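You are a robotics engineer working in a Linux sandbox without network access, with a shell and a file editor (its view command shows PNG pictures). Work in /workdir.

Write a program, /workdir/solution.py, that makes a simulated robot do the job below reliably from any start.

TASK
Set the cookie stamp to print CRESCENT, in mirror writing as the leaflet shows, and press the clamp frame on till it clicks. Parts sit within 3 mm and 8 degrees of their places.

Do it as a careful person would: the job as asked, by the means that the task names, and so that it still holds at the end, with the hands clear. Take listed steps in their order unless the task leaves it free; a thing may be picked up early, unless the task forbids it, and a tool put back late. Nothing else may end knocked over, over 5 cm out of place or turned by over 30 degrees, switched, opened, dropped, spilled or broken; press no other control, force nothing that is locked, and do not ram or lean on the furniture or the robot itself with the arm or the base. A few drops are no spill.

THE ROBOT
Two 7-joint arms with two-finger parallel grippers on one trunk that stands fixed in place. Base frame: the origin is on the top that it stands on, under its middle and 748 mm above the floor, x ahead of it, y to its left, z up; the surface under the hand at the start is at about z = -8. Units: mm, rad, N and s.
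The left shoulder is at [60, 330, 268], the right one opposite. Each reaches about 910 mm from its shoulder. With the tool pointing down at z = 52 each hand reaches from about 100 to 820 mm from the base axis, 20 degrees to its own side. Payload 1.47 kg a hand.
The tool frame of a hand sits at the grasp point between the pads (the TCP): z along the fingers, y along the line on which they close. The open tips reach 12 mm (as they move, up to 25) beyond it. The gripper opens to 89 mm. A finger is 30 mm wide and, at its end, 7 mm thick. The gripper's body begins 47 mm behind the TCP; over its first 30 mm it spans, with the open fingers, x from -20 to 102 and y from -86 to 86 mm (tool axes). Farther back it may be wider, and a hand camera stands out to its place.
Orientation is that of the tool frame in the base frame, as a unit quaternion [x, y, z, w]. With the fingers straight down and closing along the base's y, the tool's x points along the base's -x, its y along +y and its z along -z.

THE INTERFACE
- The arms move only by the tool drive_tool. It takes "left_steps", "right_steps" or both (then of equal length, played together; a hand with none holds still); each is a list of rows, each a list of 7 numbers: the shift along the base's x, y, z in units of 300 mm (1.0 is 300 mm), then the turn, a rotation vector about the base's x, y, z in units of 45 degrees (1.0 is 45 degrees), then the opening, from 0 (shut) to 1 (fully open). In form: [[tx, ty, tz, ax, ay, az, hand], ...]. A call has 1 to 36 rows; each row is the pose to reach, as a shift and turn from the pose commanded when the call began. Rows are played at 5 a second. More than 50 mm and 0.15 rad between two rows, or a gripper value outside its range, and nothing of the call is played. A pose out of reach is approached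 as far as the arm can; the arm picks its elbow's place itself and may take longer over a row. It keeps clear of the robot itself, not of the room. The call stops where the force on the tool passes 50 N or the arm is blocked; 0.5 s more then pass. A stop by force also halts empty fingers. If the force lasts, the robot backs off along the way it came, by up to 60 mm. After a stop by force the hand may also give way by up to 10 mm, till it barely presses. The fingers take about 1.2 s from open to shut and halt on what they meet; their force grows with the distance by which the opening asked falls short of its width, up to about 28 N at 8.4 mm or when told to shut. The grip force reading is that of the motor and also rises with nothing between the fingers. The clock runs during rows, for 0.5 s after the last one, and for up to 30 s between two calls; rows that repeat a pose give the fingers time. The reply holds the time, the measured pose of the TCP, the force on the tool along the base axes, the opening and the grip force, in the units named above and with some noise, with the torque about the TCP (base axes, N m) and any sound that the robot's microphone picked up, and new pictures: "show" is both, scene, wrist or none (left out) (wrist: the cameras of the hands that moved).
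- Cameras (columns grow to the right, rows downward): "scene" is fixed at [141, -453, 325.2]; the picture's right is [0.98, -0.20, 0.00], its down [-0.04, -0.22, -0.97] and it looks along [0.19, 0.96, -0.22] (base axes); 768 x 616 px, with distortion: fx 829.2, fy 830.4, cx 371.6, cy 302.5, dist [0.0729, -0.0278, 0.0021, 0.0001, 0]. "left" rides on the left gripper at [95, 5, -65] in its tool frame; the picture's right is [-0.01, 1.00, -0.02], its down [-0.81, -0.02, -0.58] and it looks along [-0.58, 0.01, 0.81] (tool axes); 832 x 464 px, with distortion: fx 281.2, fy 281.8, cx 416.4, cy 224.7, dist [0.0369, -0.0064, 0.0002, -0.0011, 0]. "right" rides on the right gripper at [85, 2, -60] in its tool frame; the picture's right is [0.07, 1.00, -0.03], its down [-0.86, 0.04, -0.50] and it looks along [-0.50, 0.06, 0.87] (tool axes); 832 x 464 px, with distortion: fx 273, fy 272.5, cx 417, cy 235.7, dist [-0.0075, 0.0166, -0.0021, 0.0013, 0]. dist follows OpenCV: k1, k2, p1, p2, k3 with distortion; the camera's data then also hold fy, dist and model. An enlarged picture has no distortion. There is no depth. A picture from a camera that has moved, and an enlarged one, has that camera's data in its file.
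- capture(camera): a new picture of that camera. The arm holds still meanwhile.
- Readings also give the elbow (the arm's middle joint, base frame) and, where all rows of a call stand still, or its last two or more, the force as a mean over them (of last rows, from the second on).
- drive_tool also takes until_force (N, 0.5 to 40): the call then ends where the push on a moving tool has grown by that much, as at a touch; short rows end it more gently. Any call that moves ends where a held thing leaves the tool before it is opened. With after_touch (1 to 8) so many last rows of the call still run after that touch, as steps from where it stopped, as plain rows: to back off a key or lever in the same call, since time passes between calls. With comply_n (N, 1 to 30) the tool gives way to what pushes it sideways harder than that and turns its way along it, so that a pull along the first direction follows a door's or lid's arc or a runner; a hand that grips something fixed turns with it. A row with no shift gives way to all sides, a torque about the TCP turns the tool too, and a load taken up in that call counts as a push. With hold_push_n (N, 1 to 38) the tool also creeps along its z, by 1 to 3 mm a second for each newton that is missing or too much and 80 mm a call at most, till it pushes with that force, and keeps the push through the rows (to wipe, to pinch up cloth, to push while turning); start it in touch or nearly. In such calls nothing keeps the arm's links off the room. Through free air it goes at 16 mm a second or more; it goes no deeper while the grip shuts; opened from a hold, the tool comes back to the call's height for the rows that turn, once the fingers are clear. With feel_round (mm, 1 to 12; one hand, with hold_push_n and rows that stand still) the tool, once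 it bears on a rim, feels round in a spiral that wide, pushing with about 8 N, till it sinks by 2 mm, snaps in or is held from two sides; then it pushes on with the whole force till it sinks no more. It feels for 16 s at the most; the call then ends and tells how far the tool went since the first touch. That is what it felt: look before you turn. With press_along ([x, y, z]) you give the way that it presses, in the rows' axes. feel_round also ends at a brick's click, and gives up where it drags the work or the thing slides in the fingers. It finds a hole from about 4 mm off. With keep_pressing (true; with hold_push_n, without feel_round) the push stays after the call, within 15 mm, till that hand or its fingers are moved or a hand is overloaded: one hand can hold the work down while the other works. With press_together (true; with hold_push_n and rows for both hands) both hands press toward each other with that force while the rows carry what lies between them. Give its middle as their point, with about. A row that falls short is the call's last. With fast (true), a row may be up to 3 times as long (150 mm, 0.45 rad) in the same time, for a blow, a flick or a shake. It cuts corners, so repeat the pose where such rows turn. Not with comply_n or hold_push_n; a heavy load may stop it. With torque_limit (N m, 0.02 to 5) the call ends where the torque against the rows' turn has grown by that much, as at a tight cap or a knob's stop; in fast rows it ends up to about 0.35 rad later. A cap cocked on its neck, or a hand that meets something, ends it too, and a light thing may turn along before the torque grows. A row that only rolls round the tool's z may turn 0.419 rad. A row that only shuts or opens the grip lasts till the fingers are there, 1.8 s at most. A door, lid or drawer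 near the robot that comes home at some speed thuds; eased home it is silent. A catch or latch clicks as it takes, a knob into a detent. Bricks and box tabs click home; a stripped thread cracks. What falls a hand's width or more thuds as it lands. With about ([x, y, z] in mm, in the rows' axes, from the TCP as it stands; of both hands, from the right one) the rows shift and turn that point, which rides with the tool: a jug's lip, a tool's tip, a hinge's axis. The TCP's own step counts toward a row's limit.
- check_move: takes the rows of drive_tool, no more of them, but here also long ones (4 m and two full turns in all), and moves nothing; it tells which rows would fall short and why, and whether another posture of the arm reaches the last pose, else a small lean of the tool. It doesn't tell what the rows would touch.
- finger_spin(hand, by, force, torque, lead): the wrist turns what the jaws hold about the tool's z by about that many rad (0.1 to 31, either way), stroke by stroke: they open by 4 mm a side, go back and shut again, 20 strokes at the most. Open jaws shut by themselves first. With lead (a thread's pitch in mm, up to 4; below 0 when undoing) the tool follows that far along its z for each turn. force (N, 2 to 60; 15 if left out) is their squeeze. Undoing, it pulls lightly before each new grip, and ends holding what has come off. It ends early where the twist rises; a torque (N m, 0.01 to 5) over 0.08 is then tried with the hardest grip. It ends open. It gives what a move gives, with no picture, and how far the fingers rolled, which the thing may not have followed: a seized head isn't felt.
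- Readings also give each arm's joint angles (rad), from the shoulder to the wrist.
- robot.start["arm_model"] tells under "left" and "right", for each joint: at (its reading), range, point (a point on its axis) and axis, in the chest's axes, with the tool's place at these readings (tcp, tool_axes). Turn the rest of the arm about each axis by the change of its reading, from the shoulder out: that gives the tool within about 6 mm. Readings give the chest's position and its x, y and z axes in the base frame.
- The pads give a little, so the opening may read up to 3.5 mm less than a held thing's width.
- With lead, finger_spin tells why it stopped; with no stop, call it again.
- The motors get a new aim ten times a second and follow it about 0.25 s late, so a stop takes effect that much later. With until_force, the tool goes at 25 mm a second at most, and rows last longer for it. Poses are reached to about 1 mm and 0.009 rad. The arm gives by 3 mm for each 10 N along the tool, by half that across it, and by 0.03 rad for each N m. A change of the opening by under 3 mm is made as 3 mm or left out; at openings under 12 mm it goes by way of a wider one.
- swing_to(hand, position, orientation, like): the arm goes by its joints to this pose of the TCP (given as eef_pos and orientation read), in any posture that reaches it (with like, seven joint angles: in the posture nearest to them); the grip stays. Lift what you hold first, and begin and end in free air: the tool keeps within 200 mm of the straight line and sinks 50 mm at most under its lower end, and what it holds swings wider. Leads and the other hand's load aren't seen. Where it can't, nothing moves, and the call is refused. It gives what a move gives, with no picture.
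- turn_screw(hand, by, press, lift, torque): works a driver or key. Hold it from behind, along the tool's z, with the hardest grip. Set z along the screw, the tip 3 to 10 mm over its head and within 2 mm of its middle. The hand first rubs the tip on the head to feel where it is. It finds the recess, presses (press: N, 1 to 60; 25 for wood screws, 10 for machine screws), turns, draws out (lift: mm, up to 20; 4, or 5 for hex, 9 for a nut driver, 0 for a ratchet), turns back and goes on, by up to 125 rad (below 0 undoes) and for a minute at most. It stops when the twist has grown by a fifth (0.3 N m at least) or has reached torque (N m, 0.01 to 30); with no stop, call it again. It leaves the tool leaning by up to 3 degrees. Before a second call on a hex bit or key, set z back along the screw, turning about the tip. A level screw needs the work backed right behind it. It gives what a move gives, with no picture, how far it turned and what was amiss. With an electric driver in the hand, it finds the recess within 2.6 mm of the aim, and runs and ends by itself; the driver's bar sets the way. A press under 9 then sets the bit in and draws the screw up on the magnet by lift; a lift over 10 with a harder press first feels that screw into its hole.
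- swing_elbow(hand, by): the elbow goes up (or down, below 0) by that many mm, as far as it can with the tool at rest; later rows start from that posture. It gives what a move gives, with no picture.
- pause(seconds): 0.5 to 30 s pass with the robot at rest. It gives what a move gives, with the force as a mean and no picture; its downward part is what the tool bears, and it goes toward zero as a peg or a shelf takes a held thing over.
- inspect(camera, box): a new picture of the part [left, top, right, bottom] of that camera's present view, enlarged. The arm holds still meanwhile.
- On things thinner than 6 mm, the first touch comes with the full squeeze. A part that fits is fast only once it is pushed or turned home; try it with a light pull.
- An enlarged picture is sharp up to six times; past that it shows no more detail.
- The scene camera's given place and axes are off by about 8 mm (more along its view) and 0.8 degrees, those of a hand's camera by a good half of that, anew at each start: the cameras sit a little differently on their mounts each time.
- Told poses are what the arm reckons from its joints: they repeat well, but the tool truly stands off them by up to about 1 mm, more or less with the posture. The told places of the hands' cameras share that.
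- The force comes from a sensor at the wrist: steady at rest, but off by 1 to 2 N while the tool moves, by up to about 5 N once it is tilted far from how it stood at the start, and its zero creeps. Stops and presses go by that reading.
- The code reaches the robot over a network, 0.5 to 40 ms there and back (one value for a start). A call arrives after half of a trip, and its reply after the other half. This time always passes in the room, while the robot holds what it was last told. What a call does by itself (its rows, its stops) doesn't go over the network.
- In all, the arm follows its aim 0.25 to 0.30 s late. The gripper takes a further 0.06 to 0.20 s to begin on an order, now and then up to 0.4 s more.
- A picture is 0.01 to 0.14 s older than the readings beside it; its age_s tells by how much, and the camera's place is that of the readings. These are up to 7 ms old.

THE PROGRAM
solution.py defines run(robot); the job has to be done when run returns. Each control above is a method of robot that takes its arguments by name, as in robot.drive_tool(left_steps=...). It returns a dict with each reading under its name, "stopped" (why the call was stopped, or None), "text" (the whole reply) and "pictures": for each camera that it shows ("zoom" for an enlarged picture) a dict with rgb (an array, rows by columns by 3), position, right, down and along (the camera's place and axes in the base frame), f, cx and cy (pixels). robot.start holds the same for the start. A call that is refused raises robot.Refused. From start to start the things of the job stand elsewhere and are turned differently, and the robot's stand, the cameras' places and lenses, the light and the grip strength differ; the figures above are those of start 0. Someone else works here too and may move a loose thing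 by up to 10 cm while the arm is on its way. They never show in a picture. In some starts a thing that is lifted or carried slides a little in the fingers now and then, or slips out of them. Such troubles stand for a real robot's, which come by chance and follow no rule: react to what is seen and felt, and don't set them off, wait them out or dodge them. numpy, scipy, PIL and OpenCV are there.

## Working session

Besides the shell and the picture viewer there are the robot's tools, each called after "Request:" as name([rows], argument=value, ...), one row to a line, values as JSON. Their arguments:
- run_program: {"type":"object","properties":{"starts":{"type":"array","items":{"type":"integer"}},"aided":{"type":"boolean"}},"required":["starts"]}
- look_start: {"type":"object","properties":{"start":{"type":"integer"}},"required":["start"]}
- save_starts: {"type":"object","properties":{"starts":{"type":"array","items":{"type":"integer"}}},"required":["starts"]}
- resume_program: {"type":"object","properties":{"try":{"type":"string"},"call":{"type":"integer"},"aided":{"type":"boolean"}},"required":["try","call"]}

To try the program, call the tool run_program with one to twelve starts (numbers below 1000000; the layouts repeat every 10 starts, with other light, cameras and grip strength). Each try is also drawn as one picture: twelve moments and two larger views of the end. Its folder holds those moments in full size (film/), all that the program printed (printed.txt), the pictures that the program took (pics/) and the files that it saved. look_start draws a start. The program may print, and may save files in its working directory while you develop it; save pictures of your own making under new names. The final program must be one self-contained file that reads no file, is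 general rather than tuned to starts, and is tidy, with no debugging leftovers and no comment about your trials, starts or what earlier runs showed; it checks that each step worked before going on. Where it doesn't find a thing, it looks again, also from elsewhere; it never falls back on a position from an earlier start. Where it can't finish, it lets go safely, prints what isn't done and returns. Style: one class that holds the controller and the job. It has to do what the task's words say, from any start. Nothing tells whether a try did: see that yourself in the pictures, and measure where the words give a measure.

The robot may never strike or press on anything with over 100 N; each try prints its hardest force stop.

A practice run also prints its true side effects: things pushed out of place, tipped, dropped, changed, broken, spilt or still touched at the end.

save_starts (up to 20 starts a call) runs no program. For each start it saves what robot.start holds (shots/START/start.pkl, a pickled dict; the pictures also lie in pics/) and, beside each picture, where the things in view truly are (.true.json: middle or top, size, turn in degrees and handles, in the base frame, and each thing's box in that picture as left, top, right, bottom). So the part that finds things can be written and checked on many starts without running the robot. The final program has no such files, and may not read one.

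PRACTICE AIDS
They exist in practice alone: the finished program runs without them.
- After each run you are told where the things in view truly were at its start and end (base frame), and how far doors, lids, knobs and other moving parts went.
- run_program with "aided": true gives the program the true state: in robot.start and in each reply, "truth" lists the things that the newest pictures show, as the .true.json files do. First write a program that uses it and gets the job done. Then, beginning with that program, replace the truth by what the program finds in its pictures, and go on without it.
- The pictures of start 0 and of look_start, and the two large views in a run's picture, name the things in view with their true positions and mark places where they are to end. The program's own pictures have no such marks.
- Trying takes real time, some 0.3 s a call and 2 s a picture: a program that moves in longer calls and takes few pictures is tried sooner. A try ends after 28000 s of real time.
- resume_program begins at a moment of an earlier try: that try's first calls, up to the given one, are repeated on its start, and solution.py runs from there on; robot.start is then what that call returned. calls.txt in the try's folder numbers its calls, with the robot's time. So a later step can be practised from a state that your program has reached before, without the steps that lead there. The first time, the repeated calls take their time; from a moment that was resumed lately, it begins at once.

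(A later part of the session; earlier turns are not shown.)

```bash
cd /workdir && cat p2_arm.py && cat x_cal.py && cat build.py && cat p9_dbg.py
```

```text
# ---------------------------------------------------------------- arm model

def arm_frames(model, joints):
    """For each posture: the tool's pose, a point on each joint's axis, and these axes."""
    joints = np.atleast_2d(joints)
    turns = (joints - model["at"])[:, :, None] * model["axis"]
    turns = Rotation.from_rotvec(turns.reshape(-1, 3)).as_matrix().reshape(-1, 7, 3, 3)
    turn, shift, points, axes = np.tile(np.eye(3), (len(joints), 1, 1)), model["chest"], [], []
    for i, point in enumerate(model["point"]):
        points.append(turn @ point + shift)
        axes.append(turn @ model["axis"][i])
        turn = turn @ turns[:, i]
        shift = points[-1] - turn @ point
    tools = np.tile(np.eye(4), (len(joints), 1, 1))
    tools[:, :3, :3], tools[:, :3, 3] = turn @ model["tool_axes"].T, turn @ model["tcp"] + shift
    return tools, np.stack(points, axis=1), np.stack(axes, axis=1)


def solve_arm(model, goal, seeds):
    """The postures, one from each seed that leads to one, that put the tool at the goal."""
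    joints = np.array(seeds, float)
    for _ in range(22):
        tools, points, axes = arm_frames(model, joints)
        error = np.c_[(goal[:3, 3] - tools[:, :3, 3]) / 300,
                      Rotation.from_matrix(goal[:3, :3] @ tools[:, :3, :3].transpose(0, 2, 1)).as_rotvec()]
        effect = np.concatenate([np.cross(axes, tools[:, None, :3, 3] - points) / 300, axes], axis=2)
        step = (effect @ np.linalg.solve(effect.transpose(0, 2, 1) @ effect + 1e-3 * np.eye(6),
                                         error[..., None]))[..., 0]
        joints += step / np.maximum(1, 2 * np.abs(step).max(axis=1, keepdims=True))
    return wrap(joints[np.abs(error).max(axis=1) < 1e-3])


def joint_room(model, joints):
    """How far each posture stays from the nearest end of a joint's range."""
    return np.minimum(joints - model["range"][:, 0], model["range"][:, 1] - joints).min(axis=-1)


def hand_balls(opening):
    """Balls (x, y, z, radius in tool axes) that enclose the fingers, their links, the body and the camera."""
    side = [(x, opening / 2 + 5, 17, 8) for x in (-8, 8)] + [(x, 32, -130, 21) for x in (-18, 18)]
    side += [(x, 37, -62, 16) for x in (-9, 9)] + [(0, 45 + 0.36 * opening, -48, 12), (0, 42, -162, 14)]
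    side += [(-43, 7, z, 14) for z in (-84, -102)] + [(93, 5, -77, 21)]
    return np.vstack([side, np.multiply(side, (1, -1, 1, 1))])


def arm_balls(points, axes):
    """Middles and radii of balls that enclose the elbow, the forearm and the wrist."""
    elbow, wrist, hinge, forearm, knuckle = points[:, 3], points[:, 5], axes[:, 3], axes[:, 4], axes[:, 5]
    middles = [elbow + 85 * hinge, elbow - 55 * hinge, wrist + 230 * forearm + 85 * hinge,
               wrist + 230 * forearm - 10 * hinge, wrist + 90 * forearm - 55 * knuckle,
               wrist - 55 * knuckle, wrist + 10 * knuckle]
    return np.stack(middles, axis=1), np.full(len(middles), 47.0)


def camera_pose(picture):
    matrix = np.eye(4)
    matrix[:3] = np.c_[picture["right"], picture["down"], picture["along"], picture["position"]]
    return matrix


class CookieStampJob:
    """The controller and the job. A step that can't be done raises RuntimeError."""

    def __init__(self, robot):
        self.robot = robot
        self.reading = robot.start
        self.aim = self.tool                 # the commanded pose
        self.opening = OPEN                  # the commanded opening
        self.model = {name: np.array(value, float) for name, value in robot.start["arm_model"]["left"].items()}
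        self.model["chest"] = np.array(robot.start["chest position"])
        self.lens = robot.start["pictures"]["left"]
        self.mount = np.linalg.inv(self.tool) @ camera_pose(self.lens)
        self.correction = np.eye(4)          # from the camera's told pose to its true one
        self.random = np.random.default_rng(0)
        self.bounds = []                     # the wall and the leaflet
        self.stamp = None
        self.size = 1.0
        self.blocks = []                     # the loose letter blocks, as (letter, pose)
        self.frame = None
        self.filled = 0                      # how many pockets hold their letter
        self.load = np.zeros((0, 4))         # balls round what the hand holds

    # ------------------------------------------------------------ state

    @property
    def tool(self):
        return pose(self.reading["left_eef_pos"], Rotation.from_quat(self.reading["left_orientation"]).as_rotvec())

    @property
    def joints(self):
        return np.array(self.reading["left_joint angles"])

    @property
    def table(self):
        return self.stamp[2, 3] - STAMP_OVER_TABLE * self.size

    @property
    def skyline(self):
        """The height of the tallest thing that the hand passes over."""
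        return self.stamp[2, 3] + (BLOCK_HEIGHT + STROKE_RADIUS - POCKET_DEPTH) * self.size

    # ------------------------------------------------------------ moving

    def drive(self, goal, step=30.0, rest=0, **options):
        """Moves the tool straight to a pose. Tells why it stopped short, or None."""
        change = change_to(self.aim, goal)
        count = max(np.linalg.norm(change[:3]) / step, np.linalg.norm(change[3:]) / 0.12, 1)
        count = min(int(np.ceil(count)), 36 - rest)
        shares = np.minimum(np.arange(1, count + rest + 1) / count, 1)
        rows = [np.r_[s * change[:3] / 300, s * change[3:] / (np.pi / 4), self.opening / OPEN].tolist() for s in shares]
        self.reading = self.robot.drive_tool(left_steps=rows, **options)
        self.aim = self.tool if self.reading["stopped"] else goal
        self.note("drive", goal) #DBG
        return self.reading["stopped"]

    def grip(self, opening):
        self.opening = opening
        self.drive(self.aim)

    def room(self, joints, opening, floor):
        """For each posture, the least gap between the arm, hand or load and what stands around."""
        tools, points, axes = arm_frames(self.model, joints)
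        carried = np.vstack([hand_balls(opening), self.load])
        hand = carried[:, :3] @ tools[:, :3, :3].transpose(0, 2, 1) + tools[:, None, :3, 3]
        links, thickness = arm_balls(points, axes)
        middles, radii = np.concatenate([hand, links], axis=1), np.r_[carried[:, 3], thickness + 12]
        gaps = [(middles - point) @ normal - radii for point, normal in self.bounds]
        gaps.append(middles[..., 2] - radii - floor)
        gaps.append(np.linalg.norm(middles[..., :2], axis=2) - radii - 55)
        gaps.append(np.linalg.norm((hand - points[:, :1])[..., :2], axis=2) - carried[:, 3] - 58)
        return np.concatenate(gaps, axis=1).min(axis=1)

    def postures(self, goal, opening, near, flipped=None):
        """The clear postures for a tool pose and what each costs from the posture near, best first.

        With the wrist flipped, the hand hangs on the shoulder's side of it and reaches closer in.
        """
        seeds = self.random.uniform((-1.6, -1, -1.6, 1.8, -3, -1.2, -3), (1.6, 0.5, 1.6, 3, 3, 1.2, 3), (160, 7))
        joints = solve_arm(self.model, goal, np.vstack([seeds, near + self.random.normal(0, 0.2, (20, 7))]))
        joints = joints[(joint_room(self.model, joints) > 0.15) & (np.abs(joints[:, 0]) < 2.2)]
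        if flipped is not None:
            joints = joints[(joints[:, 5] < 0) == flipped]
        if not len(joints):
            return joints, np.zeros(0)
        room = self.room(joints, opening, -np.inf)
        cost = (np.linalg.norm((joints - near) * (1, 1, 1, 1, 1.5, 1, 0.3), axis=1) + 3 * joints[:, 1] ** 2
                + np.maximum(0, 40 - room) / 12 + 6 * np.maximum(0, 0.35 - joint_room(self.model, joints)))
        order = [i for i in np.argsort(cost) if room[i] > 6 and abs(joints[i, 1]) < 1.3]
        return joints[order], cost[order]

    def find_way(self, end):
        """Postures that lead from here to the posture end, clear of everything; None if there are none."""
        start, width = self.joints, self.reading["left_width"]
        shares = np.linspace(0, 1, 21)[:, None]
        bends = self.random.normal(0, 1, (300, 7)) * np.linspace(0, 0.6, 300)[:, None] * (1, 1, 1, 1, 1, 1, 2)
        ways = start + shares * (end - start) + np.sin(np.pi * shares) * bends[:, None]
        room = self.room(ways.reshape(-1, 7), width, self.skyline - 16).reshape(len(ways), -1)
        needed = np.minimum(20, np.minimum(room[0, 0] + 30 * shares, room[0, -1] + 30 * shares[::-1]) - 3)[:, 0]
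        clear = (room >= needed).all(axis=1) & (joint_room(self.model, ways[:, 2:]) > 0.08).all(axis=1)
        if not clear.any():
            return None
        ways, bends = ways[clear], bends[clear]
        tracks = arm_frames(self.model, ways.reshape(-1, 7))[0][:, :3, 3].reshape(len(ways), -1, 3)
        lengths = np.linalg.norm(np.diff(tracks, axis=1), axis=2).sum(axis=1)
        best = np.argmin(lengths + 300 * np.linalg.norm(bends, axis=1))
        simple = not bends[best].any() and np.abs(end - start)[:6].max() < 1
        return ways[best][-1:] if simple else ways[best][5::5]

    def travel(self, goal, flipped=None, like=None):
        """Brings the tool to a pose above the skyline, with the elbow kept off the wall."""
        self.rise()
        ends, _ = self.postures(goal, self.reading["left_width"], self.joints if like is None else like, flipped)
        for end in ends[[i for i in (0, 1, 3, 6, 10, 16, 25) if i < len(ends)]]:
            way = self.find_way(end)
            if way is not None and all(self.swing(joints) for joints in way):
                return
            print("  no way to", end.round(2), way is None) #DBG
        raise RuntimeError("the arm found no clear way")

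    def swing(self, joints):
        goal = arm_frames(self.model, joints)[0][0]
        try:
            self.reading = self.robot.swing_to(hand="left", position=goal[:3, 3].tolist(), like=joints.tolist(),
                                               orientation=Rotation.from_matrix(goal[:3, :3]).as_quat().tolist())
        except self.robot.Refused:
            print("  refused", joints.round(2), goal[:3, 3].round()) #DBG
            return False
        self.aim = self.tool if self.reading["stopped"] else goal
        self.note("swing %s off %.2f" % (joints.round(2), np.abs(joints - self.joints).max()), goal) #DBG
        if self.reading["stopped"]:
            raise RuntimeError(self.reading["stopped"])
        return True

    def lifted(self, tool):
        """The tool pose, raised till the hand and its load are above the skyline."""
        balls = np.vstack([hand_balls(self.reading["left_width"]), self.load])
        lowest = (apply(tool, balls[:, :3])[:, 2] - balls[:, 3]).min()
        return pose(Z * max(0, self.skyline + 10 - lowest)) @ tool

    def rise(self):
        goal = self.lifted(self.aim)
        if goal[2, 3] > self.aim[2, 3] + 2:
            self.drive(goal, step=15)

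    # ------------------------------------------------------------ looking

    def look(self, points=None):
        """A picture from the hand's camera, enlarged as far as these points still fit in it."""
        low, high = np.zeros(2), np.array(self.lens["rgb"].shape[1::-1], float)
        if points is not None:
            local = apply(np.linalg.inv(self.tool @ self.mount @ self.correction), points)
            local = np.clip(local / np.maximum(local[:, 2:], 1), -1.6, 1.6)
            lens = np.array([[self.lens["f"], 0, self.lens["cx"]], [0, self.lens["f"], self.lens["cy"]], Z])
            uv = cv2.projectPoints(local, np.zeros(3), np.zeros(3), lens, self.lens.get("dist"))[0][:, 0]
            uv = np.clip(uv, low, high)
            span = high * np.clip((np.ptp(uv, axis=0) / high).max(), 1 / 6, 1)
            low = np.clip((uv.min(axis=0) + uv.max(axis=0) - span) / 2, 0, high - span)
            high = low + span
        self.reading = {**self.reading, **self.robot.pause(seconds=0.5)}
        picture = self.robot.inspect(camera="left", box=[round(v) for v in (*low, *high)])["pictures"]["zoom"]
        told = camera_pose(picture)
        self.keep(picture) #DBG
        return {"told": told, "camera": told @ self.correction, "f": picture["f"],
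                "centre": np.array([picture["cx"], picture["cy"]]), "maps": colour_maps(picture["rgb"])}

    def look_at(self, where, half):
        """A picture of a rectangle round a pose."""
        return self.look(apply(where, [(x * half[0], y * half[1], 0) for x in (-1, 1) for y in (-1, 1)]))

    def work(self):
        self.robot.drive_tool(right_steps=[[0, -k / 8, k / 80, 0, 0, 0, 1] for k in range(1, 9)])
        self.drive(hand_down((380, min(330, self.tool[1, 3] - 30), 300), np.pi - 0.1, 0.52))
        wide = self.look()
        self.stamp, q = find_stamp(self.look_at(pose((250, 330, 30)), (130, 230)), 33)
        print(self.stamp, q)
        eye = wide["camera"][:3, 3]
        self.stamp[:3, 3] = eye + (self.stamp[:3, 3] - eye) * (33 - eye[2]) / (self.stamp[2, 3] - eye[2])
        self.bounds = find_bounds(wide, self.stamp[:3, 3] - Z * 43)
        for x in (170, 20, -130):
            self.look_at(self.stamp @ pose((x, 100, -12)), (110, 75))
        self.grip(50)
        for x, z, yaw, lean in ((0, 170, 180, 0), (25, 100, 180, 0), (-5, 100, 180, 0), (-25, 100, 0, 0), (5, 100, 0, 0), (0, 170, 0, 0), (0, 170, 90, 0.3)):
            self.travel(rigid(self.stamp) @ hand_down((x, 0, z), np.radians(yaw), lean), flipped=True)
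            self.look_at(self.stamp, (95, 35))


def run(robot):
    CookieStampJob(robot).work()
import sys,re
parts=['p1_vision.py','p2_arm.py']+[a for a in sys.argv[1:] if a.endswith('.py')]
s=''.join(open(p).read() for p in parts)
if 'final' in sys.argv: s=''.join(l for l in s.splitlines(True) if '#DBG' not in l)
else: s+=open('p9_dbg.py').read()
open('solution.py','w').write(s); compile(s,'solution.py','exec')


import pickle, sys, traceback
np.set_printoptions(suppress=True, precision=2, linewidth=220)
LOG = []
def _note(self, what, goal):
    r = self.reading
    extra = {k: v for k, v in r.items() if not k.startswith(("left_", "right_", "chest", "left joints")) and k not in ("t", "text", "pictures", "truth", "stopped")}
    print("   ", r["t"], what, self.tool[:3, 3], "err", change_to(goal, self.tool)[:3].round(1), "F", r["left_wrist_force"], "w", r["left_width"], r["stopped"] or "", extra or "")
def _keep(self, picture):
    f = sys._getframe(2)
    while f.f_code.co_name in ("look", "look_at"): f = f.f_back
    LOG.append(dict(tag=f.f_code.co_name, pic={k: v for k, v in picture.items() if k != "rgb"}, tool=self.tool, correction=self.correction, stamp=self.stamp,
                    size=self.size, filled=self.filled, width=self.reading["left_width"], joints=self.joints, truth=self.reading.get("truth"), t=self.reading["t"],
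                    loc={k: v for k, v in f.f_locals.items() if isinstance(v, (str, int, float)) or (isinstance(v, np.ndarray) and v.size <= 16)}))
    print("    pic", len(LOG) - 1, f.f_code.co_name)
CookieStampJob.note, CookieStampJob.keep = _note, _keep
_run = run
def run(robot):
    import contextlib
    with open("trace.txt", "w") as out, contextlib.redirect_stdout(out):
        try: _run(robot)
        except Exception: traceback.print_exc(file=out); raise
        finally: pickle.dump(LOG, open("log.pkl", "wb"))
    print(open("trace.txt").read().splitlines()[-1][:200])
```

```bash
cd /workdir && cat dev.py ed.py mont.py t1.py t2.py; ls runs
```

```text
import json,glob,cv2,numpy as np,pickle
from mont import mont
np.set_printoptions(suppress=True,precision=2,linewidth=200)
def loadpic(path):
    p=json.load(open(path[:-4]+'.json'))
    p={k:(np.array(v) if isinstance(v,list) else v) for k,v in p.items()}
    p['rgb']=cv2.imread(path)[...,::-1].copy(); return p
def project(p,P):
    d=np.asarray(P,float)-p['position']; z=d@p['along']; x=d@p['right']/z; y=d@p['down']/z
    if 'dist' in p:
        k1,k2,p1,p2,k3=p['dist']; r=x*x+y*y; g=1+k1*r+k2*r*r
        x,y=x*g+2*p1*x*y+p2*(r+2*x*x),y*g+p1*(r+2*y*y)+2*p2*x*y
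    return np.stack([p['cx']+p['f']*x,p['cy']+p.get('fy',p['f'])*y],-1)
def rect(p,x0,x1,y0,y1,z,res):
    X,Y=np.meshgrid(np.arange(x0,x1,res),np.arange(y0,y1,res),indexing='ij')
    uv=project(p,np.stack([X,Y,X*0+z],-1)).astype(np.float32)
    return cv2.remap(p['rgb'],uv[...,0],uv[...,1],cv2.INTER_CUBIC)
def onplane(p,uv,pt,n):
    d=p['along']+p['right']*(uv[0]-p['cx'])/p['f']+p['down']*(uv[1]-p['cy'])/p['f']
    return p['position']+d*((np.array(pt)-p['position'])@n)/(d@n)
from scipy.spatial.transform import Rotation as Rot
from scipy.optimize import least_squares
def truth(s):
    d={}
    fs=glob.glob(f'shots/{s%10}/pics/*.true.json')+glob.glob(f'shots/{s%10+10}/pics/*.true.json')
    ts=[t for f in fs for t in json.load(open(f))['things']]
    for f in glob.glob(f'runs/00[67]_start{s%10}/log.pkl'):
        ts+=[t for _,r in pickle.load(open(f,'rb')) for t in r['truth']]
    if s%10==4: ts+=[dict(name='stamp block',centre=[225,417,13],size=[147,38,35],yaw=-79,foot_top_z=[-5,30]),dict(name='letter tray',centre=[310,386,-5],size=[456,57,9],yaw=-80,foot_top_z=[-9,0]),dict(name='letter l block',centre=[321,321,7],size=[12,17,24],yaw=100,foot_top_z=[-5,19])]
    out=[]
    for t in ts:
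        if not any(o['name']==t['name'] and np.linalg.norm(np.subtract(o['centre'],t['centre']))<5 for o in out): out.append(t)
    return out
def corr(p,x):
    A=np.c_[p['right'],p['down'],p['along']]; B=A@Rot.from_rotvec(x[3:6]/1000).as_matrix()
    return dict(p,position=p['position']+A@x[:3],right=B[:,0],down=B[:,1],along=B[:,2])
TR=pickle.load(open('TR.pkl','rb')); CAL=pickle.load(open('CAL.pkl','rb'))
def patch(p,c,yaw,w,h,res):
    a=np.radians(yaw); u=np.array([np.cos(a),np.sin(a),0]); v=np.array([-np.sin(a),np.cos(a),0])
    X,Y=np.meshgrid(np.arange(-w/2,w/2,res),-np.arange(-h/2,h/2,res))
    uv=project(p,np.array(c)+X[...,None]*u+Y[...,None]*v).astype(np.float32)
    return cv2.remap(p['rgb'],uv[...,0],uv[...,1],cv2.INTER_CUBIC)
def mkview(M,p,grey,cal=np.zeros(6)):
    T=np.eye(4); T[:3]=np.c_[p['right'],p['down'],p['along'],p['position']]
    rgb=p['rgb']
    if 'dist' in p:
        K=np.array([[p['f'],0,p['cx']],[0,p['fy'],p['cy']],[0,0,1]]); K2=K.copy(); K2[1,1]=p['f']
        rgb=cv2.undistort(rgb,K,p['dist'],None,K2)
    return dict(told=T,camera=T@M.pose(cal[:3],cal[3:]),f=p['f'],centre=np.array([p['cx'],p['cy']]),maps=M.colour_maps(rgb),rgb=rgb)
def overlay(M,v,shape,where,reach=1,g=.7):
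    im=(255*(v['rgb'][...,::-1]/255.)**g).astype(np.uint8).copy()
    t=M.trace(v,shape,where,reach); e=M.misfit(v['camera'],where,t)
    for uv,x in zip(M.pixels(v,M.apply(where,t[0])),e):
        cv2.circle(im,tuple((uv*16).astype(int).tolist()),16,(0,255,0) if abs(x)<.25 else (255,0,255),-1,cv2.LINE_AA,4)
    return im
import re
def sub(path,old,new,count=1):
    s=open(path).read()
    assert s.count(old)>=1,('missing',old[:60])
    assert count==0 or s.count(old)==count,('multiple',s.count(old),old[:60])
    open(path,'w').write(s.replace(old,new))
def setdef(path,name,new):
    """replace a function or method"""
    s=open(path).read()
    m=re.search(r'^( *)def '+name+r'\(',s,re.M); assert m,name
    ind=len(m.group(1))
    e=re.search(r'^ {0,%d}[^ \n]'%ind,s[s.index('\n',m.end()):],re.M)
    end=s.index('\n',m.end())+e.start() if e else len(s)
    tail=s[end:]
    gap='' if not new.strip() else ('\n\n' if tail.startswith(' ') else '\n\n\n' if tail else '\n')
    open(path,'w').write(s[:m.start()]+new.strip('\n')+gap+tail)
import sys,cv2,numpy as np,glob
def mont(ims,n,out,sc=1):
    ims=[cv2.resize(i,None,fx=sc,fy=sc,interpolation=cv2.INTER_AREA) if sc!=1 else i for i in ims]
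    h=max(i.shape[0] for i in ims); w=max(i.shape[1] for i in ims)
    M=np.zeros((h*((len(ims)+n-1)//n),w*n,3),np.uint8)
    for k,i in enumerate(ims): M[k//n*h:k//n*h+i.shape[0],k%n*w:k%n*w+i.shape[1]]=i
    cv2.imwrite(out,M)
if __name__=='__main__':
    d=sys.argv[1]; n=int(sys.argv[2]); sc=float(sys.argv[3])
    mont([cv2.imread(sorted(glob.glob(f'{d}/pics/{int(k):03d}_*.png'))[0]) for k in sys.argv[4:]],n,'v/m.png',sc)
from dev import *
import p1_vision as M, time
for s in (0,1,2,3,5,6,7,8):
    L=pickle.load(open(f'runs/006_start{s}/log.pkl','rb'))
    grey=np.median(L[0][1]['pictures']['left']['rgb'][:230].reshape(-1,3),0)
    V=[mkview(M,list(r['pictures'].values())[0],grey) for t,r in L if t in('over','stamp')]
    t0=time.time(); F=[M.find_stamp(v,33) for v in V]
    T=[t for t in TR[s] if t['name']=='stamp block'][0]
    print(s,[round(f[1],2) for f in F],round(time.time()-t0,1),end=' ')
    V,F=zip(*[(v,f[0]) for v,f in zip(V,F) if f[1]>.5])
    tr=[M.trace(v,M.stamp_shape(),f,1) for v,f in zip(V,F)]
    def res(x):
        W=M.pose(x[6:9],M.Z*x[9],x[10]); C=M.pose(x[:3],x[3:6])
        return np.r_[M.softened(np.concatenate([M.misfit(v['told']@C,W,t) for v,t in zip(V,tr)])/.3),x[:3]/3,x[3:6]/.007]
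    x=least_squares(res,np.r_[np.zeros(6),F[0][:3,3],M.heading(F[0]),1],x_scale='jac').x
    W=M.pose(x[6:9],M.Z*x[9],x[10]); C=M.pose(x[:3],x[3:6])
    print(x[:3],x[3:6]*1000,'err',x[6:9]-[*T['centre'][:2],T['foot_top_z'][1]],round(np.degrees(x[9])-T['yaw'],1),round(160*x[10]-T['size'][0],1),np.array([np.median(abs(M.misfit(v['told']@C,W,t))) for v,t in zip(V,tr)]))
from dev import *
import solution as M, time
class Fake:
    class Refused(Exception): pass
    def __init__(s,st): s.start=st; s.r=dict(st)
    def swing_to(s,hand,position,orientation,like):
        s.r=dict(s.r,left_eef_pos=position,left_orientation=orientation); s.r['left_joint angles']=like; return s.r
def setup(s):
    st=pickle.load(open(f'shots/{s}/start.pkl','rb')); J=M.CookieStampJob(Fake(st))
    T=[t for t in TR[s%10] if t['name']=='stamp block'][0]; Lf=max([t for t in TR[s%10] if t['name']=='leaflet'],key=lambda t:t['centre'][1])
    J.size=T['size'][0]/160; J.stamp=M.pose([*T['centre'][:2],T['foot_top_z'][1]],M.Z*np.radians(T['yaw']),J.size); ex=M.unit(J.stamp[:3,0])
    a=np.radians(Lf['yaw']+90); n=np.array([np.cos(a),np.sin(a),0])
    J.bounds=[(J.stamp[:3,3]-245*ex,ex),(np.array([*Lf['centre'][:2],J.table])-n*Lf['size'][1]/2,M.Z*.497-n*.868)]
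    J.robot.r['left_width']=24; J.reading=J.robot.r
    return J
if __name__=='__main__':
  for s in range(10):
    J=setup(s); t0=time.time()
    print('start',s,'room at start',J.room(J.joints,88,-99).round())
    for i in (0,7):
        for yaw in (np.pi,0):
            g=M.rigid(J.stamp)@M.hand_down((M.pocket_x(i)*J.size-7,0,35),yaw)
            q,c=J.postures(g,24,J.joints,True); qr,cr=J.postures(g,24,J.joints,False)
            if s in(1,7,9): print('  place',i,round(yaw),q[:1],J.room(q[:1],24,-99).round() if len(q) else None,'R ok' if len(qr) else '')
    out=[]
    for t in TR[s]:
        if t['name'].startswith('letter') and t['name'][7] in 'cresnt' and t['name'].endswith('block'):
            o=t['name'][7]+':'
            for yaw in (np.pi,0):
                g=M.pose([*t['centre'][:2],t['foot_top_z'][1]],M.Z*np.radians(t['yaw']))@M.hand_down((-7,0,15),yaw)
                q,c=J.postures(g,24,J.joints)
                o+=('F' if (q[:,5]<0).any() else '')+('R' if (q[:,5]>0).any() else '')+'/'
            out.append(o[:-1])
    print('  ',*out,round(time.time()-t0,1))
002_start0
003_start0
004_start4
005_start4
006_start0
006_start1
006_start2
006_start3
006_start4
006_start5
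006_start6
006_start7
006_start8
006_start9
007_start9
```

Request:
run_program(starts=[0,5,7,9], aided=true)

```text
start 0: the program ran to its end; ended at 39 s after 37 calls; force stops 0; side effects: none; picture: runs/008_start0/film.png
truly, at the start (base frame, mm): letter c block middle [340.0, 426.0, 9.0], turned 95.0 degrees; letter r block middle [355.0, 375.0, 9.0], turned -104.0 degrees; letter e block middle [374.0, 115.0, 9.0], turned 75.0 degrees; letter s block middle [362.0, 198.0, 9.0], turned 137.0 degrees; letter c block middle [361.0, 157.0, 9.0], turned 3.0 degrees; letter e block middle [359.0, 314.0, 9.0], turned -111.0 degrees; letter n block middle [343.0, 466.0, 9.0], turned 48.0 degrees; letter t block middle [339.0, 523.0, 9.0], turned 29.0 degrees; clamp frame middle [226.0, 218.0, -2.0], turned -89.0 degrees; letter a block middle [356.0, 343.0, 9.0], turned -84.0 degrees; stamp block middle [289.0, 355.0, 17.0], turned -87.0 degrees; leaflet middle [555.0, 264.0, 131.0], turned -83.0 degrees; letter tray middle [357.0, 321.0, -4.0], turned -87.0 degrees; star die middle [343.0, -2.0, 6.0], turned -127.0 degrees; letter l block middle [360.0, 255.0, 9.0], turned 93.0 degrees; hand wheel middle [262.0, 21.0, 1.0], turned -46.0 degrees
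truly, at the end (base frame, mm): letter c block middle [340.0, 426.0, 9.0], turned 95.0 degrees; letter r block middle [355.0, 375.0, 9.0], turned -104.0 degrees; letter e block middle [374.0, 115.0, 9.0], turned 75.0 degrees; letter s block middle [362.0, 198.0, 9.0], turned 137.0 degrees; letter c block middle [361.0, 157.0, 9.0], turned 3.0 degrees; letter e block middle [359.0, 314.0, 9.0], turned -111.0 degrees; letter n block middle [343.0, 466.0, 9.0], turned 48.0 degrees; letter t block middle [339.0, 523.0, 9.0], turned 29.0 degrees; clamp frame middle [226.0, 218.0, -2.0], turned -89.0 degrees; stamp block middle [289.0, 355.0, 17.0], turned -87.0 degrees; letter a block middle [356.0, 343.0, 9.0], turned -84.0 degrees; letter tray middle [357.0, 321.0, -4.0], turned -87.0 degrees; letter l block middle [360.0, 255.0, 9.0], turned 93.0 degrees; leaflet middle [555.0, 264.0, 131.0], turned -83.0 degrees; press barrel middle [377.0, -292.0, 40.0], turned -113.0 degrees; chilled dough log middle [273.0, -339.0, 26.0], turned -143.0 degrees
    pic 11 work

start 5: the program ran to its end; ended at 39 s after 37 calls; force stops 0; side effects: none; picture: runs/008_start5/film.png
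truly, at the start (base frame, mm): letter c block middle [362.0, 535.0, 7.0], turned -60.0 degrees; letter r block middle [386.0, 102.0, 7.0], turned -61.0 degrees; letter e block middle [380.0, 141.0, 7.0], turned -72.0 degrees; letter s block middle [375.0, 381.0, 7.0], turned 150.0 degrees; letter c block middle [382.0, 290.0, 7.0], turned 41.0 degrees; letter e block middle [365.0, 487.0, 7.0], turned 176.0 degrees; letter n block middle [374.0, 184.0, 7.0], turned 113.0 degrees; letter t block middle [372.0, 434.0, 7.0], turned -157.0 degrees; clamp frame middle [234.0, 114.0, -3.0], turned -70.0 degrees; leaflet middle [558.0, 389.0, 122.0], turned -89.0 degrees; stamp block middle [247.0, 359.0, 15.0], turned -86.0 degrees; letter a block middle [377.0, 326.0, 7.0], turned -83.0 degrees; leaflet middle [587.0, -167.0, 122.0], turned -80.0 degrees; letter tray middle [379.0, 302.0, -5.0], turned -86.0 degrees; star die middle [316.0, -2.0, 4.0], turned -71.0 degrees; crescent die middle [337.0, -104.0, 4.0], turned -96.0 degrees
truly, at the end (base frame, mm): letter c block middle [362.0, 535.0, 7.0], turned -60.0 degrees; letter r block middle [386.0, 102.0, 7.0], turned -61.0 degrees; letter e block middle [380.0, 141.0, 7.0], turned -72.0 degrees; letter s block middle [375.0, 381.0, 7.0], turned 150.0 degrees; letter c block middle [382.0, 290.0, 7.0], turned 41.0 degrees; letter e block middle [365.0, 487.0, 7.0], turned 176.0 degrees; letter n block middle [374.0, 184.0, 7.0], turned 113.0 degrees; letter t block middle [372.0, 434.0, 7.0], turned -157.0 degrees; clamp frame middle [234.0, 114.0, -3.0], turned -70.0 degrees; stamp block middle [247.0, 359.0, 15.0], turned -86.0 degrees; letter a block middle [377.0, 326.0, 7.0], turned -83.0 degrees;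 letter tray middle [379.0, 302.0, -5.0], turned -86.0 degrees; letter l block middle [383.0, 231.0, 7.0], turned 94.0 degrees; leaflet middle [558.0, 389.0, 122.0], turned -89.0 degrees; leaflet middle [587.0, -167.0, 122.0], turned -80.0 degrees; press barrel middle [359.0, -323.0, 41.0], turned -124.0 degrees
    pic 11 work

start 7: the program crashed; ended at 39 s after 49 calls; force stops 0; side effects: none; picture: runs/008_start7/film.png
truly, at the start (base frame, mm): letter c block middle [309.0, 273.0, 10.0], turned 39.0 degrees; letter r block middle [259.0, 33.0, 10.0], turned 72.0 degrees; letter e block middle [266.0, -17.0, 10.0], turned -11.0 degrees; letter s block middle [296.0, 177.0, 10.0], turned 134.0 degrees; letter c block middle [338.0, 343.0, 10.0], turned 147.0 degrees; letter e block middle [319.0, 312.0, 10.0], turned -14.0 degrees; letter n block middle [330.0, 395.0, 10.0], turned 148.0 degrees; letter t block middle [284.0, 96.0, 10.0], turned -154.0 degrees; clamp frame middle [148.0, 44.0, -1.0], turned -74.0 degrees; leaflet middle [502.0, 161.0, 123.0], turned -114.0 degrees; stamp block middle [222.0, 231.0, 18.0], turned -100.0 degrees; letter a block middle [300.0, 212.0, 10.0], turned -98.0 degrees; letter tray middle [296.0, 191.0, -3.0], turned -101.0 degrees; letter l block middle [284.0, 128.0, 10.0], turned 79.0 degrees; star die middle [210.0, -147.0, 7.0], turned -121.0 degrees
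truly, at the end (base frame, mm): letter c block middle [309.0, 273.0, 10.0], turned 39.0 degrees; letter r block middle [259.0, 33.0, 10.0], turned 72.0 degrees; letter e block middle [266.0, -17.0, 10.0], turned -11.0 degrees; letter s block middle [296.0, 177.0, 10.0], turned 134.0 degrees; letter c block middle [338.0, 343.0, 10.0], turned 147.0 degrees; letter e block middle [319.0, 312.0, 10.0], turned -14.0 degrees; letter n block middle [330.0, 395.0, 10.0], turned 148.0 degrees; letter t block middle [284.0, 96.0, 10.0], turned -154.0 degrees; clamp frame middle [148.0, 44.0, -1.0], turned -74.0 degrees; stamp block middle [222.0, 231.0, 18.0], turned -100.0 degrees; letter a block middle [300.0, 212.0, 10.0], turned -98.0 degrees; letter tray middle [296.0, 191.0, -3.0], turned -101.0 degrees; letter l block middle [284.0, 128.0, 10.0], turned 79.0 degrees; leaflet middle [404.0, -382.0, 123.0], turned -115.0 degrees; leaflet middle [502.0, 161.0, 123.0], turned -114.0 degrees; hand wheel middle [108.0, -107.0, 3.0], turned -100.0 degrees
Traceback (most recent call last):
  File "solution.py", line 612, in run
    try: _run(robot)
         ~~~~^^^^^^^
  File "solution.py", line 590, in run
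    CookieStampJob(robot).work()
    ~~~~~~~~~~~~~~~~~~~~~~~~~~^^
  File "solution.py", line 585, in work
    self.travel(rigid(self.stamp) @ hand_down((x, 0, z), np.radians(yaw), lean), flipped=True)
    ~~~~~~~~~~~^^^^^^^^^^^^^^^^^^^^^^^^^^^^^^^^^^^^^^^^^^^^^^^^^^^^^^^^^^^^^^^^^^^^^^^^^^^^^^^
  File "solution.py", line 520, in travel
    raise RuntimeError("the arm found no clear way")
RuntimeError: the arm found no clear way

start 9: the program ran to its end; ended at 53 s after 47 calls; force stops 0; side effects: none; picture: runs/008_start9/film.png
truly, at the start (base frame, mm): letter c block middle [302.0, 511.0, 6.0], turned 71.0 degrees; letter r block middle [317.0, 455.0, 6.0], turned -79.0 degrees; letter e block middle [277.0, 542.0, 6.0], turned -49.0 degrees; letter s block middle [328.0, 279.0, 6.0], turned -28.0 degrees; letter c block middle [326.0, 244.0, 6.0], turned 42.0 degrees; letter e block middle [334.0, 364.0, 6.0], turned -78.0 degrees; letter n block middle [367.0, 176.0, 6.0], turned 17.0 degrees; letter t block middle [288.0, 585.0, 6.0], turned 159.0 degrees; clamp frame middle [242.0, 201.0, -4.0], turned -106.0 degrees; leaflet middle [503.0, 448.0, 113.0], turned -79.0 degrees; star die middle [342.0, 83.0, 5.0], turned -84.0 degrees; crescent die middle [349.0, -33.0, 5.0], turned -50.0 degrees; letter a block middle [310.0, 411.0, 6.0], turned -76.0 degrees; leaflet middle [594.0, -64.0, 113.0], turned -61.0 degrees; hand wheel middle [266.0, 82.0, 1.0], turned -36.0 degrees; letter tray middle [314.0, 388.0, -5.0], turned -79.0 degrees
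truly, at the end (base frame, mm): letter c block middle [302.0, 511.0, 6.0], turned 71.0 degrees; letter r block middle [317.0, 455.0, 6.0], turned -79.0 degrees; letter e block middle [277.0, 542.0, 6.0], turned -49.0 degrees; letter s block middle [328.0, 279.0, 6.0], turned -28.0 degrees; letter c block middle [326.0, 244.0, 6.0], turned 42.0 degrees; letter e block middle [334.0, 364.0, 6.0], turned -78.0 degrees; letter n block middle [367.0, 176.0, 6.0], turned 17.0 degrees; letter t block middle [288.0, 585.0, 6.0], turned 159.0 degrees; clamp frame middle [242.0, 201.0, -4.0], turned -106.0 degrees; stamp block middle [189.0, 418.0, 12.0], turned -78.0 degrees; letter a block middle [310.0, 411.0, 6.0], turned -76.0 degrees; letter tray middle [314.0, 388.0, -5.0], turned -79.0 degrees; letter l block middle [327.0, 320.0, 6.0], turned 101.0 degrees; press barrel middle [355.0, -211.0, 44.0], turned -78.0 degrees; chilled dough log middle [290.0, -291.0, 27.0], turned -176.0 degrees; leaflet middle [503.0, 448.0, 113.0], turned -79.0 degrees
    pic 11 work
```

```bash
cd /workdir && cut -c1-200 runs/008_start0/trace.txt; echo; cut -c1-200 runs/008_start7/trace.txt | sed -n 12,60p; grep -c . runs/008_start9/trace.txt; grep -E "refus|no way" runs/008_start9/trace.txt runs/008_start5/trace.txt; ls runs/008_start0/pics
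```

```text
    4.7 drive [379.6 330.3 301. ] err [-0.4  0.3  1. ] F [-0.2, 0.0, 0.3] w 88.7  
    pic 0 work
    pic 1 work
[[  0.06   1.05   0.   291.82]
 [ -1.05   0.06   0.   355.44]
 [  0.    -0.     1.06  35.31]
 [  0.     0.     0.     1.  ]] 0.7435897435897436
line (np.float32(0.3713579), array([280.8, 602.3, -10. ]), array([-0.04,  1.  ,  0.  ]))
line (np.float32(0.09137043), array([445.08, 373.02, -10.  ]), array([0.99, 0.11, 0.  ]))
    pic 2 work
    pic 3 work
    pic 4 work
    12.5 drive [379.7 330.8 300.6] err [-0.3  0.8  0.6] F [-0.4, -0.1, 0.5] w 50.0  
    14.7 swing [-1.   -0.36  0.81  2.37 -0.65  1.05  1.63] off 0.03 [421.8 530.3 260.8] err [-0.2  0.1 -0.9] F [-0.3, 0.1, 0.2] w 50.0  
    16.9 swing [-1.1  -0.49  0.78  2.63 -1.34  0.29  0.32] off 0.00 [478.2 509.2 235.1] err [ 0.  -0.1  0.1] F [-0.2, 0.0, 0.5] w 50.0  
    19.1 swing [-1.19 -0.52  0.8   2.62 -2.04 -0.42 -0.95] off 0.03 [442.1 375.9 176.4] err [ 0.1 -0.5 -0.1] F [-0.4, -0.1, 0.3] w 50.0  
    21.1 swing [-1.28 -0.47  0.87  2.41 -2.74 -1.09 -2.18] off 0.07 [292.2 355.1 203.1] err [ 0.2 -0.7  0.1] F [-0.3, 0.1, 0.3] w 50.0  
    pic 5 work
    23.1 swing [-1.31 -0.38  1.07  2.52 -2.7  -0.86 -2.08] off 0.06 [293.4 330.8 132.7] err [ 0.2  0.1 -0.3] F [-0.4, -0.3, 0.3] w 50.0  
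    pic 6 work
    25.1 swing [-1.42 -0.36  1.07  2.51 -2.72 -0.86 -2.19] off 0.06 [291.5 360.5 132.8] err [-0.1 -0.2 -0.2] F [-0.5, 0.0, 0.2] w 50.0  
    pic 7 work
    30.0 swing [-1.66 -0.49  1.15  2.53 -2.57 -0.92  0.69] off 0.00 [290.7 380.4 133.2] err [ 0.2 -0.2  0.2] F [-0.5, 0.0, 0.5] w 50.0  
    pic 8 work
    32.1 swing [-1.43 -0.41  1.09  2.52 -2.67 -0.88  0.93] off 0.01 [291.9 351.1 133.1] err [-0.2  0.4  0.1] F [-0.4, 0.1, 0.4] w 50.0  
    pic 9 work
    34.2 swing [-1.34 -0.51  0.9   2.41 -2.7  -1.11  0.91] off 0.02 [291.8 355.8 202.8] err [-0.2  0.  -0.2] F [-0.4, -0.1, 0.2] w 50.0  
    pic 10 work
    37.6 swing [-0.84 -0.63  0.39  2.62 -2.69 -0.89  2.46] off 0.05 [292.3 356.1 202.6] err [ 0.2  0.4 -0.4] F [-0.4, 0.2, 0.3] w 50.0  
    pic 11 work

    pic 4 work
    12.3 drive [380.  329.7 300. ] err [ 0.  -0.3  0. ] F [0.4, 0.0, -0.4] w 50.0  
    14.2 swing [-0.37 -0.43  0.95  2.52 -0.26  1.29  2.01] off 0.02 [335.7 272.4 182.2] err [-0.2 -0.2 -0.4] F [0.3, -0.5, 0.0] w 50.0  
    16.2 swing [-0.12 -0.63  0.97  2.86 -0.78  0.63  0.89] off 0.01 [378.5 207.1 159.1] err [ 0.1 -0.1  0.4] F [-0.1, -0.1, 0.1] w 50.0  
    18.4 swing [-0.19 -0.69  0.86  2.84 -1.62 -0.2  -0.42] off 0.03 [331.   77.7 150.1] err [-0.1  0.2  0. ] F [-0.3, -0.1, 0.0] w 50.0  
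  refused [-0.49 -0.66  0.67  2.58 -2.7  -1.15 -1.87] [214. 228. 203.]
  no way to [-0.49 -0.66  0.67  2.58 -2.7  -1.15 -1.87] False
    19.6 swing [-0.27 -0.68  0.82  2.77 -1.91 -0.43 -0.76] off 0.03 [307.7  82.2 153.7] err [ 0.3  0.3 -0.2] F [-0.1, 0.2, 0.2] w 50.0  
    20.7 swing [-0.34 -0.68  0.77  2.71 -2.17 -0.67 -1.13] off 0.03 [278.7 112.3 159.9] err [-0.6  0.2  0. ] F [-0.3, 0.2, 0.1] w 50.0  
    21.9 swing [-0.42 -0.67  0.72  2.64 -2.43 -0.91 -1.5 ] off 0.04 [248.4 163.8 174.1] err [ 0.2  0.2 -0. ] F [0.2, 0.0, -0.1] w 50.0  
  refused [-0.5  -0.67  0.67  2.58 -2.69 -1.15 -1.87] [214. 228. 203.]
  no way to [-0.5  -0.67  0.67  2.58 -2.69 -1.15 -1.87] False
  refused [-0.55 -0.69  0.69  2.58 -2.67 -1.17 -1.92] [214. 228. 203.]
  no way to [-0.55 -0.69  0.69  2.58 -2.67 -1.17 -1.92] False
    23.1 swing [-0.34 -0.59  0.59  2.56 -2.77 -1.11 -1.74] off 0.03 [213.8 227.7 203.1] err [-0.3 -0.2  0.1] F [-0.1, -0.2, -0.1] w 50.0  
    pic 5 work
    25.2 swing [-0.34 -0.45  0.78  2.65 -2.71 -0.86 -1.64] off 0.00 [210.4 201.8 133.3] err [ 0.2 -0.4 -0. ] F [0.2, 0.1, 0.0] w 50.0  
    pic 6 work
    27.3 swing [-0.45 -0.5   0.73  2.7  -2.7  -0.88 -1.82] off 0.02 [215.  232.3 133. ] err [-0.2  0.5  0.1] F [0.2, 0.0, 0.1] w 50.0  
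    pic 7 work
    30.1 swing [-0.51 -0.5   0.71  2.68 -2.69 -0.86 -1.04] off 0.02 [233.1 239.3 136.9] err [ 0.4 -0.2  0.1] F [-0.1, 0.1, 0.1] w 50.0  
  refused [-0.54 -0.5   0.71  2.67 -2.69 -0.85 -0.28] [240. 246. 138.]
  no way to [-0.49 -0.5   0.67  2.71 -2.72 -0.87  1.24] False
    31.5 swing [-0.5  -0.48  0.69  2.67 -2.71 -0.84 -0.43] off 0.01 [236.6 242.3 136.5] err [-0.5 -0.5  0.1] F [0.0, 0.1, -0.1] w 50.0  
    32.9 swing [-0.49 -0.48  0.68  2.68 -2.72 -0.84  0.14] off 0.00 [236.2 245.9 135.4] err [-0.2 -0.1 -0. ] F [0.3, 0.0, -0.1] w 50.0  
    34.3 swing [-0.49 -0.48  0.67  2.69 -2.72 -0.85  0.71] off 0.02 [229.8 248.4 133.9] err [ 0.2 -0.5 -0.2] F [0.2, -0.2, 0.0] w 50.0  
    35.6 swing [-0.48 -0.5   0.66  2.71 -2.73 -0.87  1.26] off 0.02 [218.6 251.1 132.6] err [ 0.  -0.4 -0. ] F [0.0, -0.1, -0.1] w 50.0  
    pic 8 work
    37.6 swing [-0.4  -0.48  0.74  2.68 -2.7  -0.87  1.39] off 0.02 [213.9 221.7 132.8] err [ 0.3 -0.2 -0.3] F [0.2, 0.2, -0.1] w 50.0  
    pic 9 work
  refused [-0.47 -0.65  0.65  2.57 -2.71 -1.14  1.3 ] [214. 228. 203.]
  no way to [-0.47 -0.65  0.65  2.57 -2.71 -1.14  1.3 ] False
  refused [-0.44 -0.64  0.64  2.57 -2.72 -1.14  1.32] [214. 228. 203.]
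  no way to [-0.44 -0.64  0.64  2.57 -2.72 -1.14  1.32] False
  refused [-0.44 -0.63  0.64  2.57 -2.73 -1.13  1.32] [214. 228. 203.]
  no way to [-0.44 -0.63  0.64  2.57 -2.73 -1.13  1.32] False
  refused [-0.42 -0.63  0.63  2.57 -2.74 -1.13  1.34] [214. 228. 203.]
  no way to [-0.42 -0.63  0.63  2.57 -2.74 -1.13  1.34] False
  refused [-0.35 -0.6   0.6   2.56 -2.77 -1.11  1.39] [214. 228. 203.]
  no way to [-0.35 -0.6   0.6   2.56 -2.77 -1.11  1.39] False
  refused [-0.34 -0.59  0.59  2.56 -2.77 -1.11  1.4 ] [214. 228. 203.]
  no way to [-0.34 -0.59  0.59  2.56 -2.77 -1.11  1.4 ] False
  refused [-0.63 -0.74  0.72  2.59 -2.63 -1.2   1.15] [214. 228. 203.]
  no way to [-0.63 -0.74  0.72  2.59 -2.63 -1.2   1.15] False
Traceback (most recent call last):
  File "solution.py", line 612, in run
    try: _run(robot)
         ~~~~^^^^^^^
  File "solution.py", line 590, in run
41
runs/008_start9/trace.txt:  refused [-1.56 -0.73  0.58  2.64 -2.73 -1.18 -2.61] [196. 413. 203.]
runs/008_start9/trace.txt:  no way to [-1.56 -0.73  0.58  2.64 -2.73 -1.18 -2.61] False
000_left.json
000_left.png
000_right.json
000_right.png
000_scene.json
000_scene.png
005_zoom.json
005_zoom.png
007_zoom.json
007_zoom.png
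009_zoom.json
009_zoom.png
011_zoom.json
011_zoom.png
014_zoom.json
014_zoom.png
023_zoom.json
023_zoom.png
026_zoom.json
026_zoom.png
029_zoom.json
029_zoom.png
033_zoom.json
033_zoom.png
036_zoom.json
036_zoom.png
040_zoom.json
040_zoom.png
043_zoom.json
043_zoom.png
```

View /workdir/runs/008_start0/film.png

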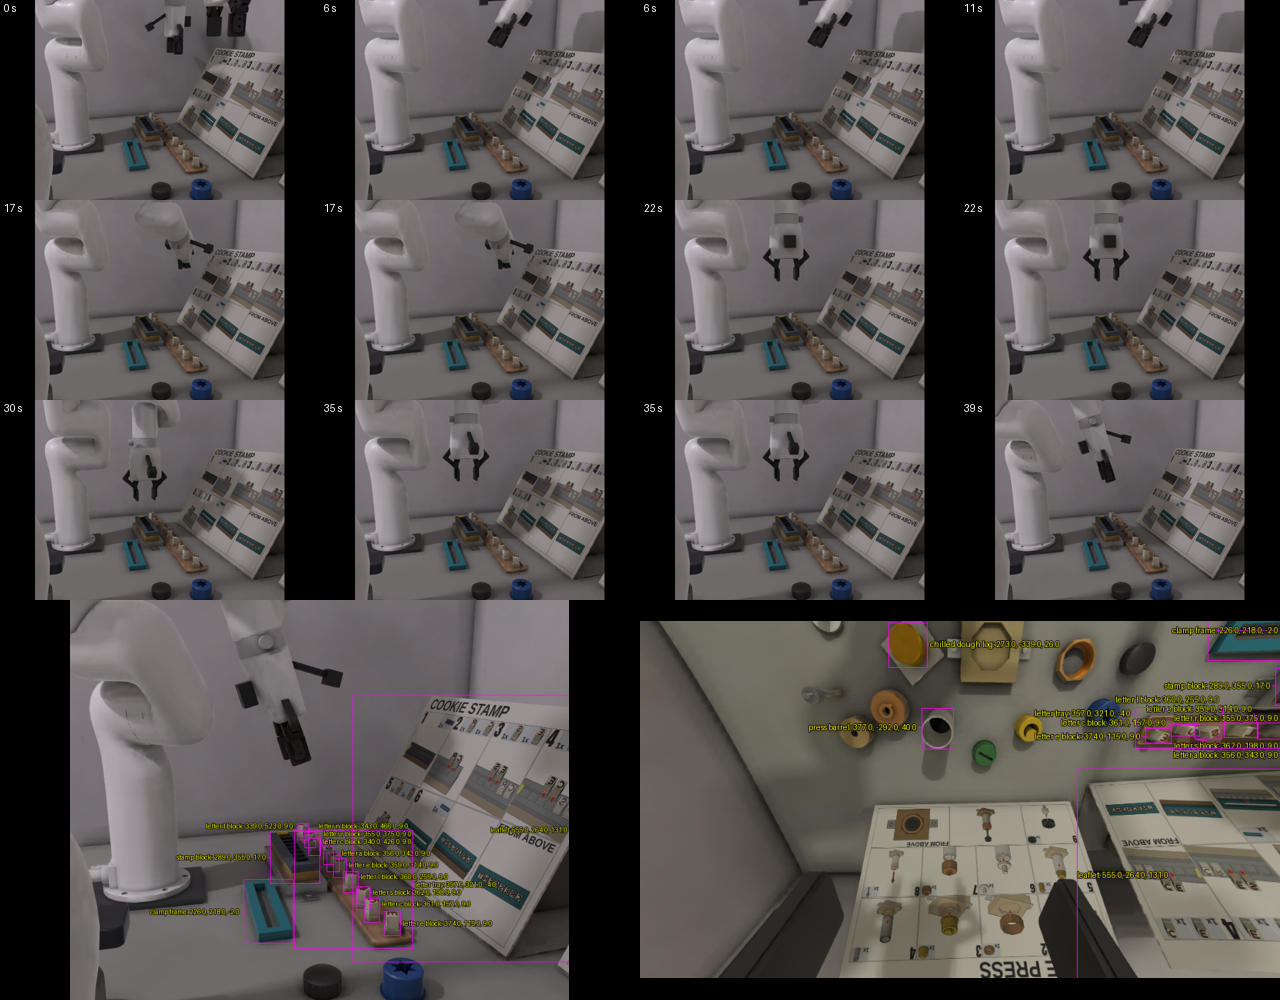

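```bash
cd /workdir && sed -n 15,50p runs/008_start7/calls.txt | cut -c1-260; python3 mont.py runs/008_start0 3 0.5 5 7 9 11 14 23 26 29 33 36 40 43
```

```text
15 16.2 s swing_to
16 18.4 s swing_to
17 19.6 s swing_to
18 20.7 s swing_to
19 21.9 s swing_to
20 23.1 s swing_to
21 24.1 s pause
22 24.2 s inspect
23 25.2 s swing_to
24 26.3 s pause
25 26.3 s inspect
26 27.3 s swing_to
27 28.3 s pause
28 28.4 s inspect
29 30.1 s swing_to
30 31.5 s swing_to
31 32.9 s swing_to
32 34.3 s swing_to
33 35.6 s swing_to
34 36.6 s pause
35 36.7 s inspect
36 37.6 s swing_to
37 38.7 s pause
38 38.7 s inspect
```

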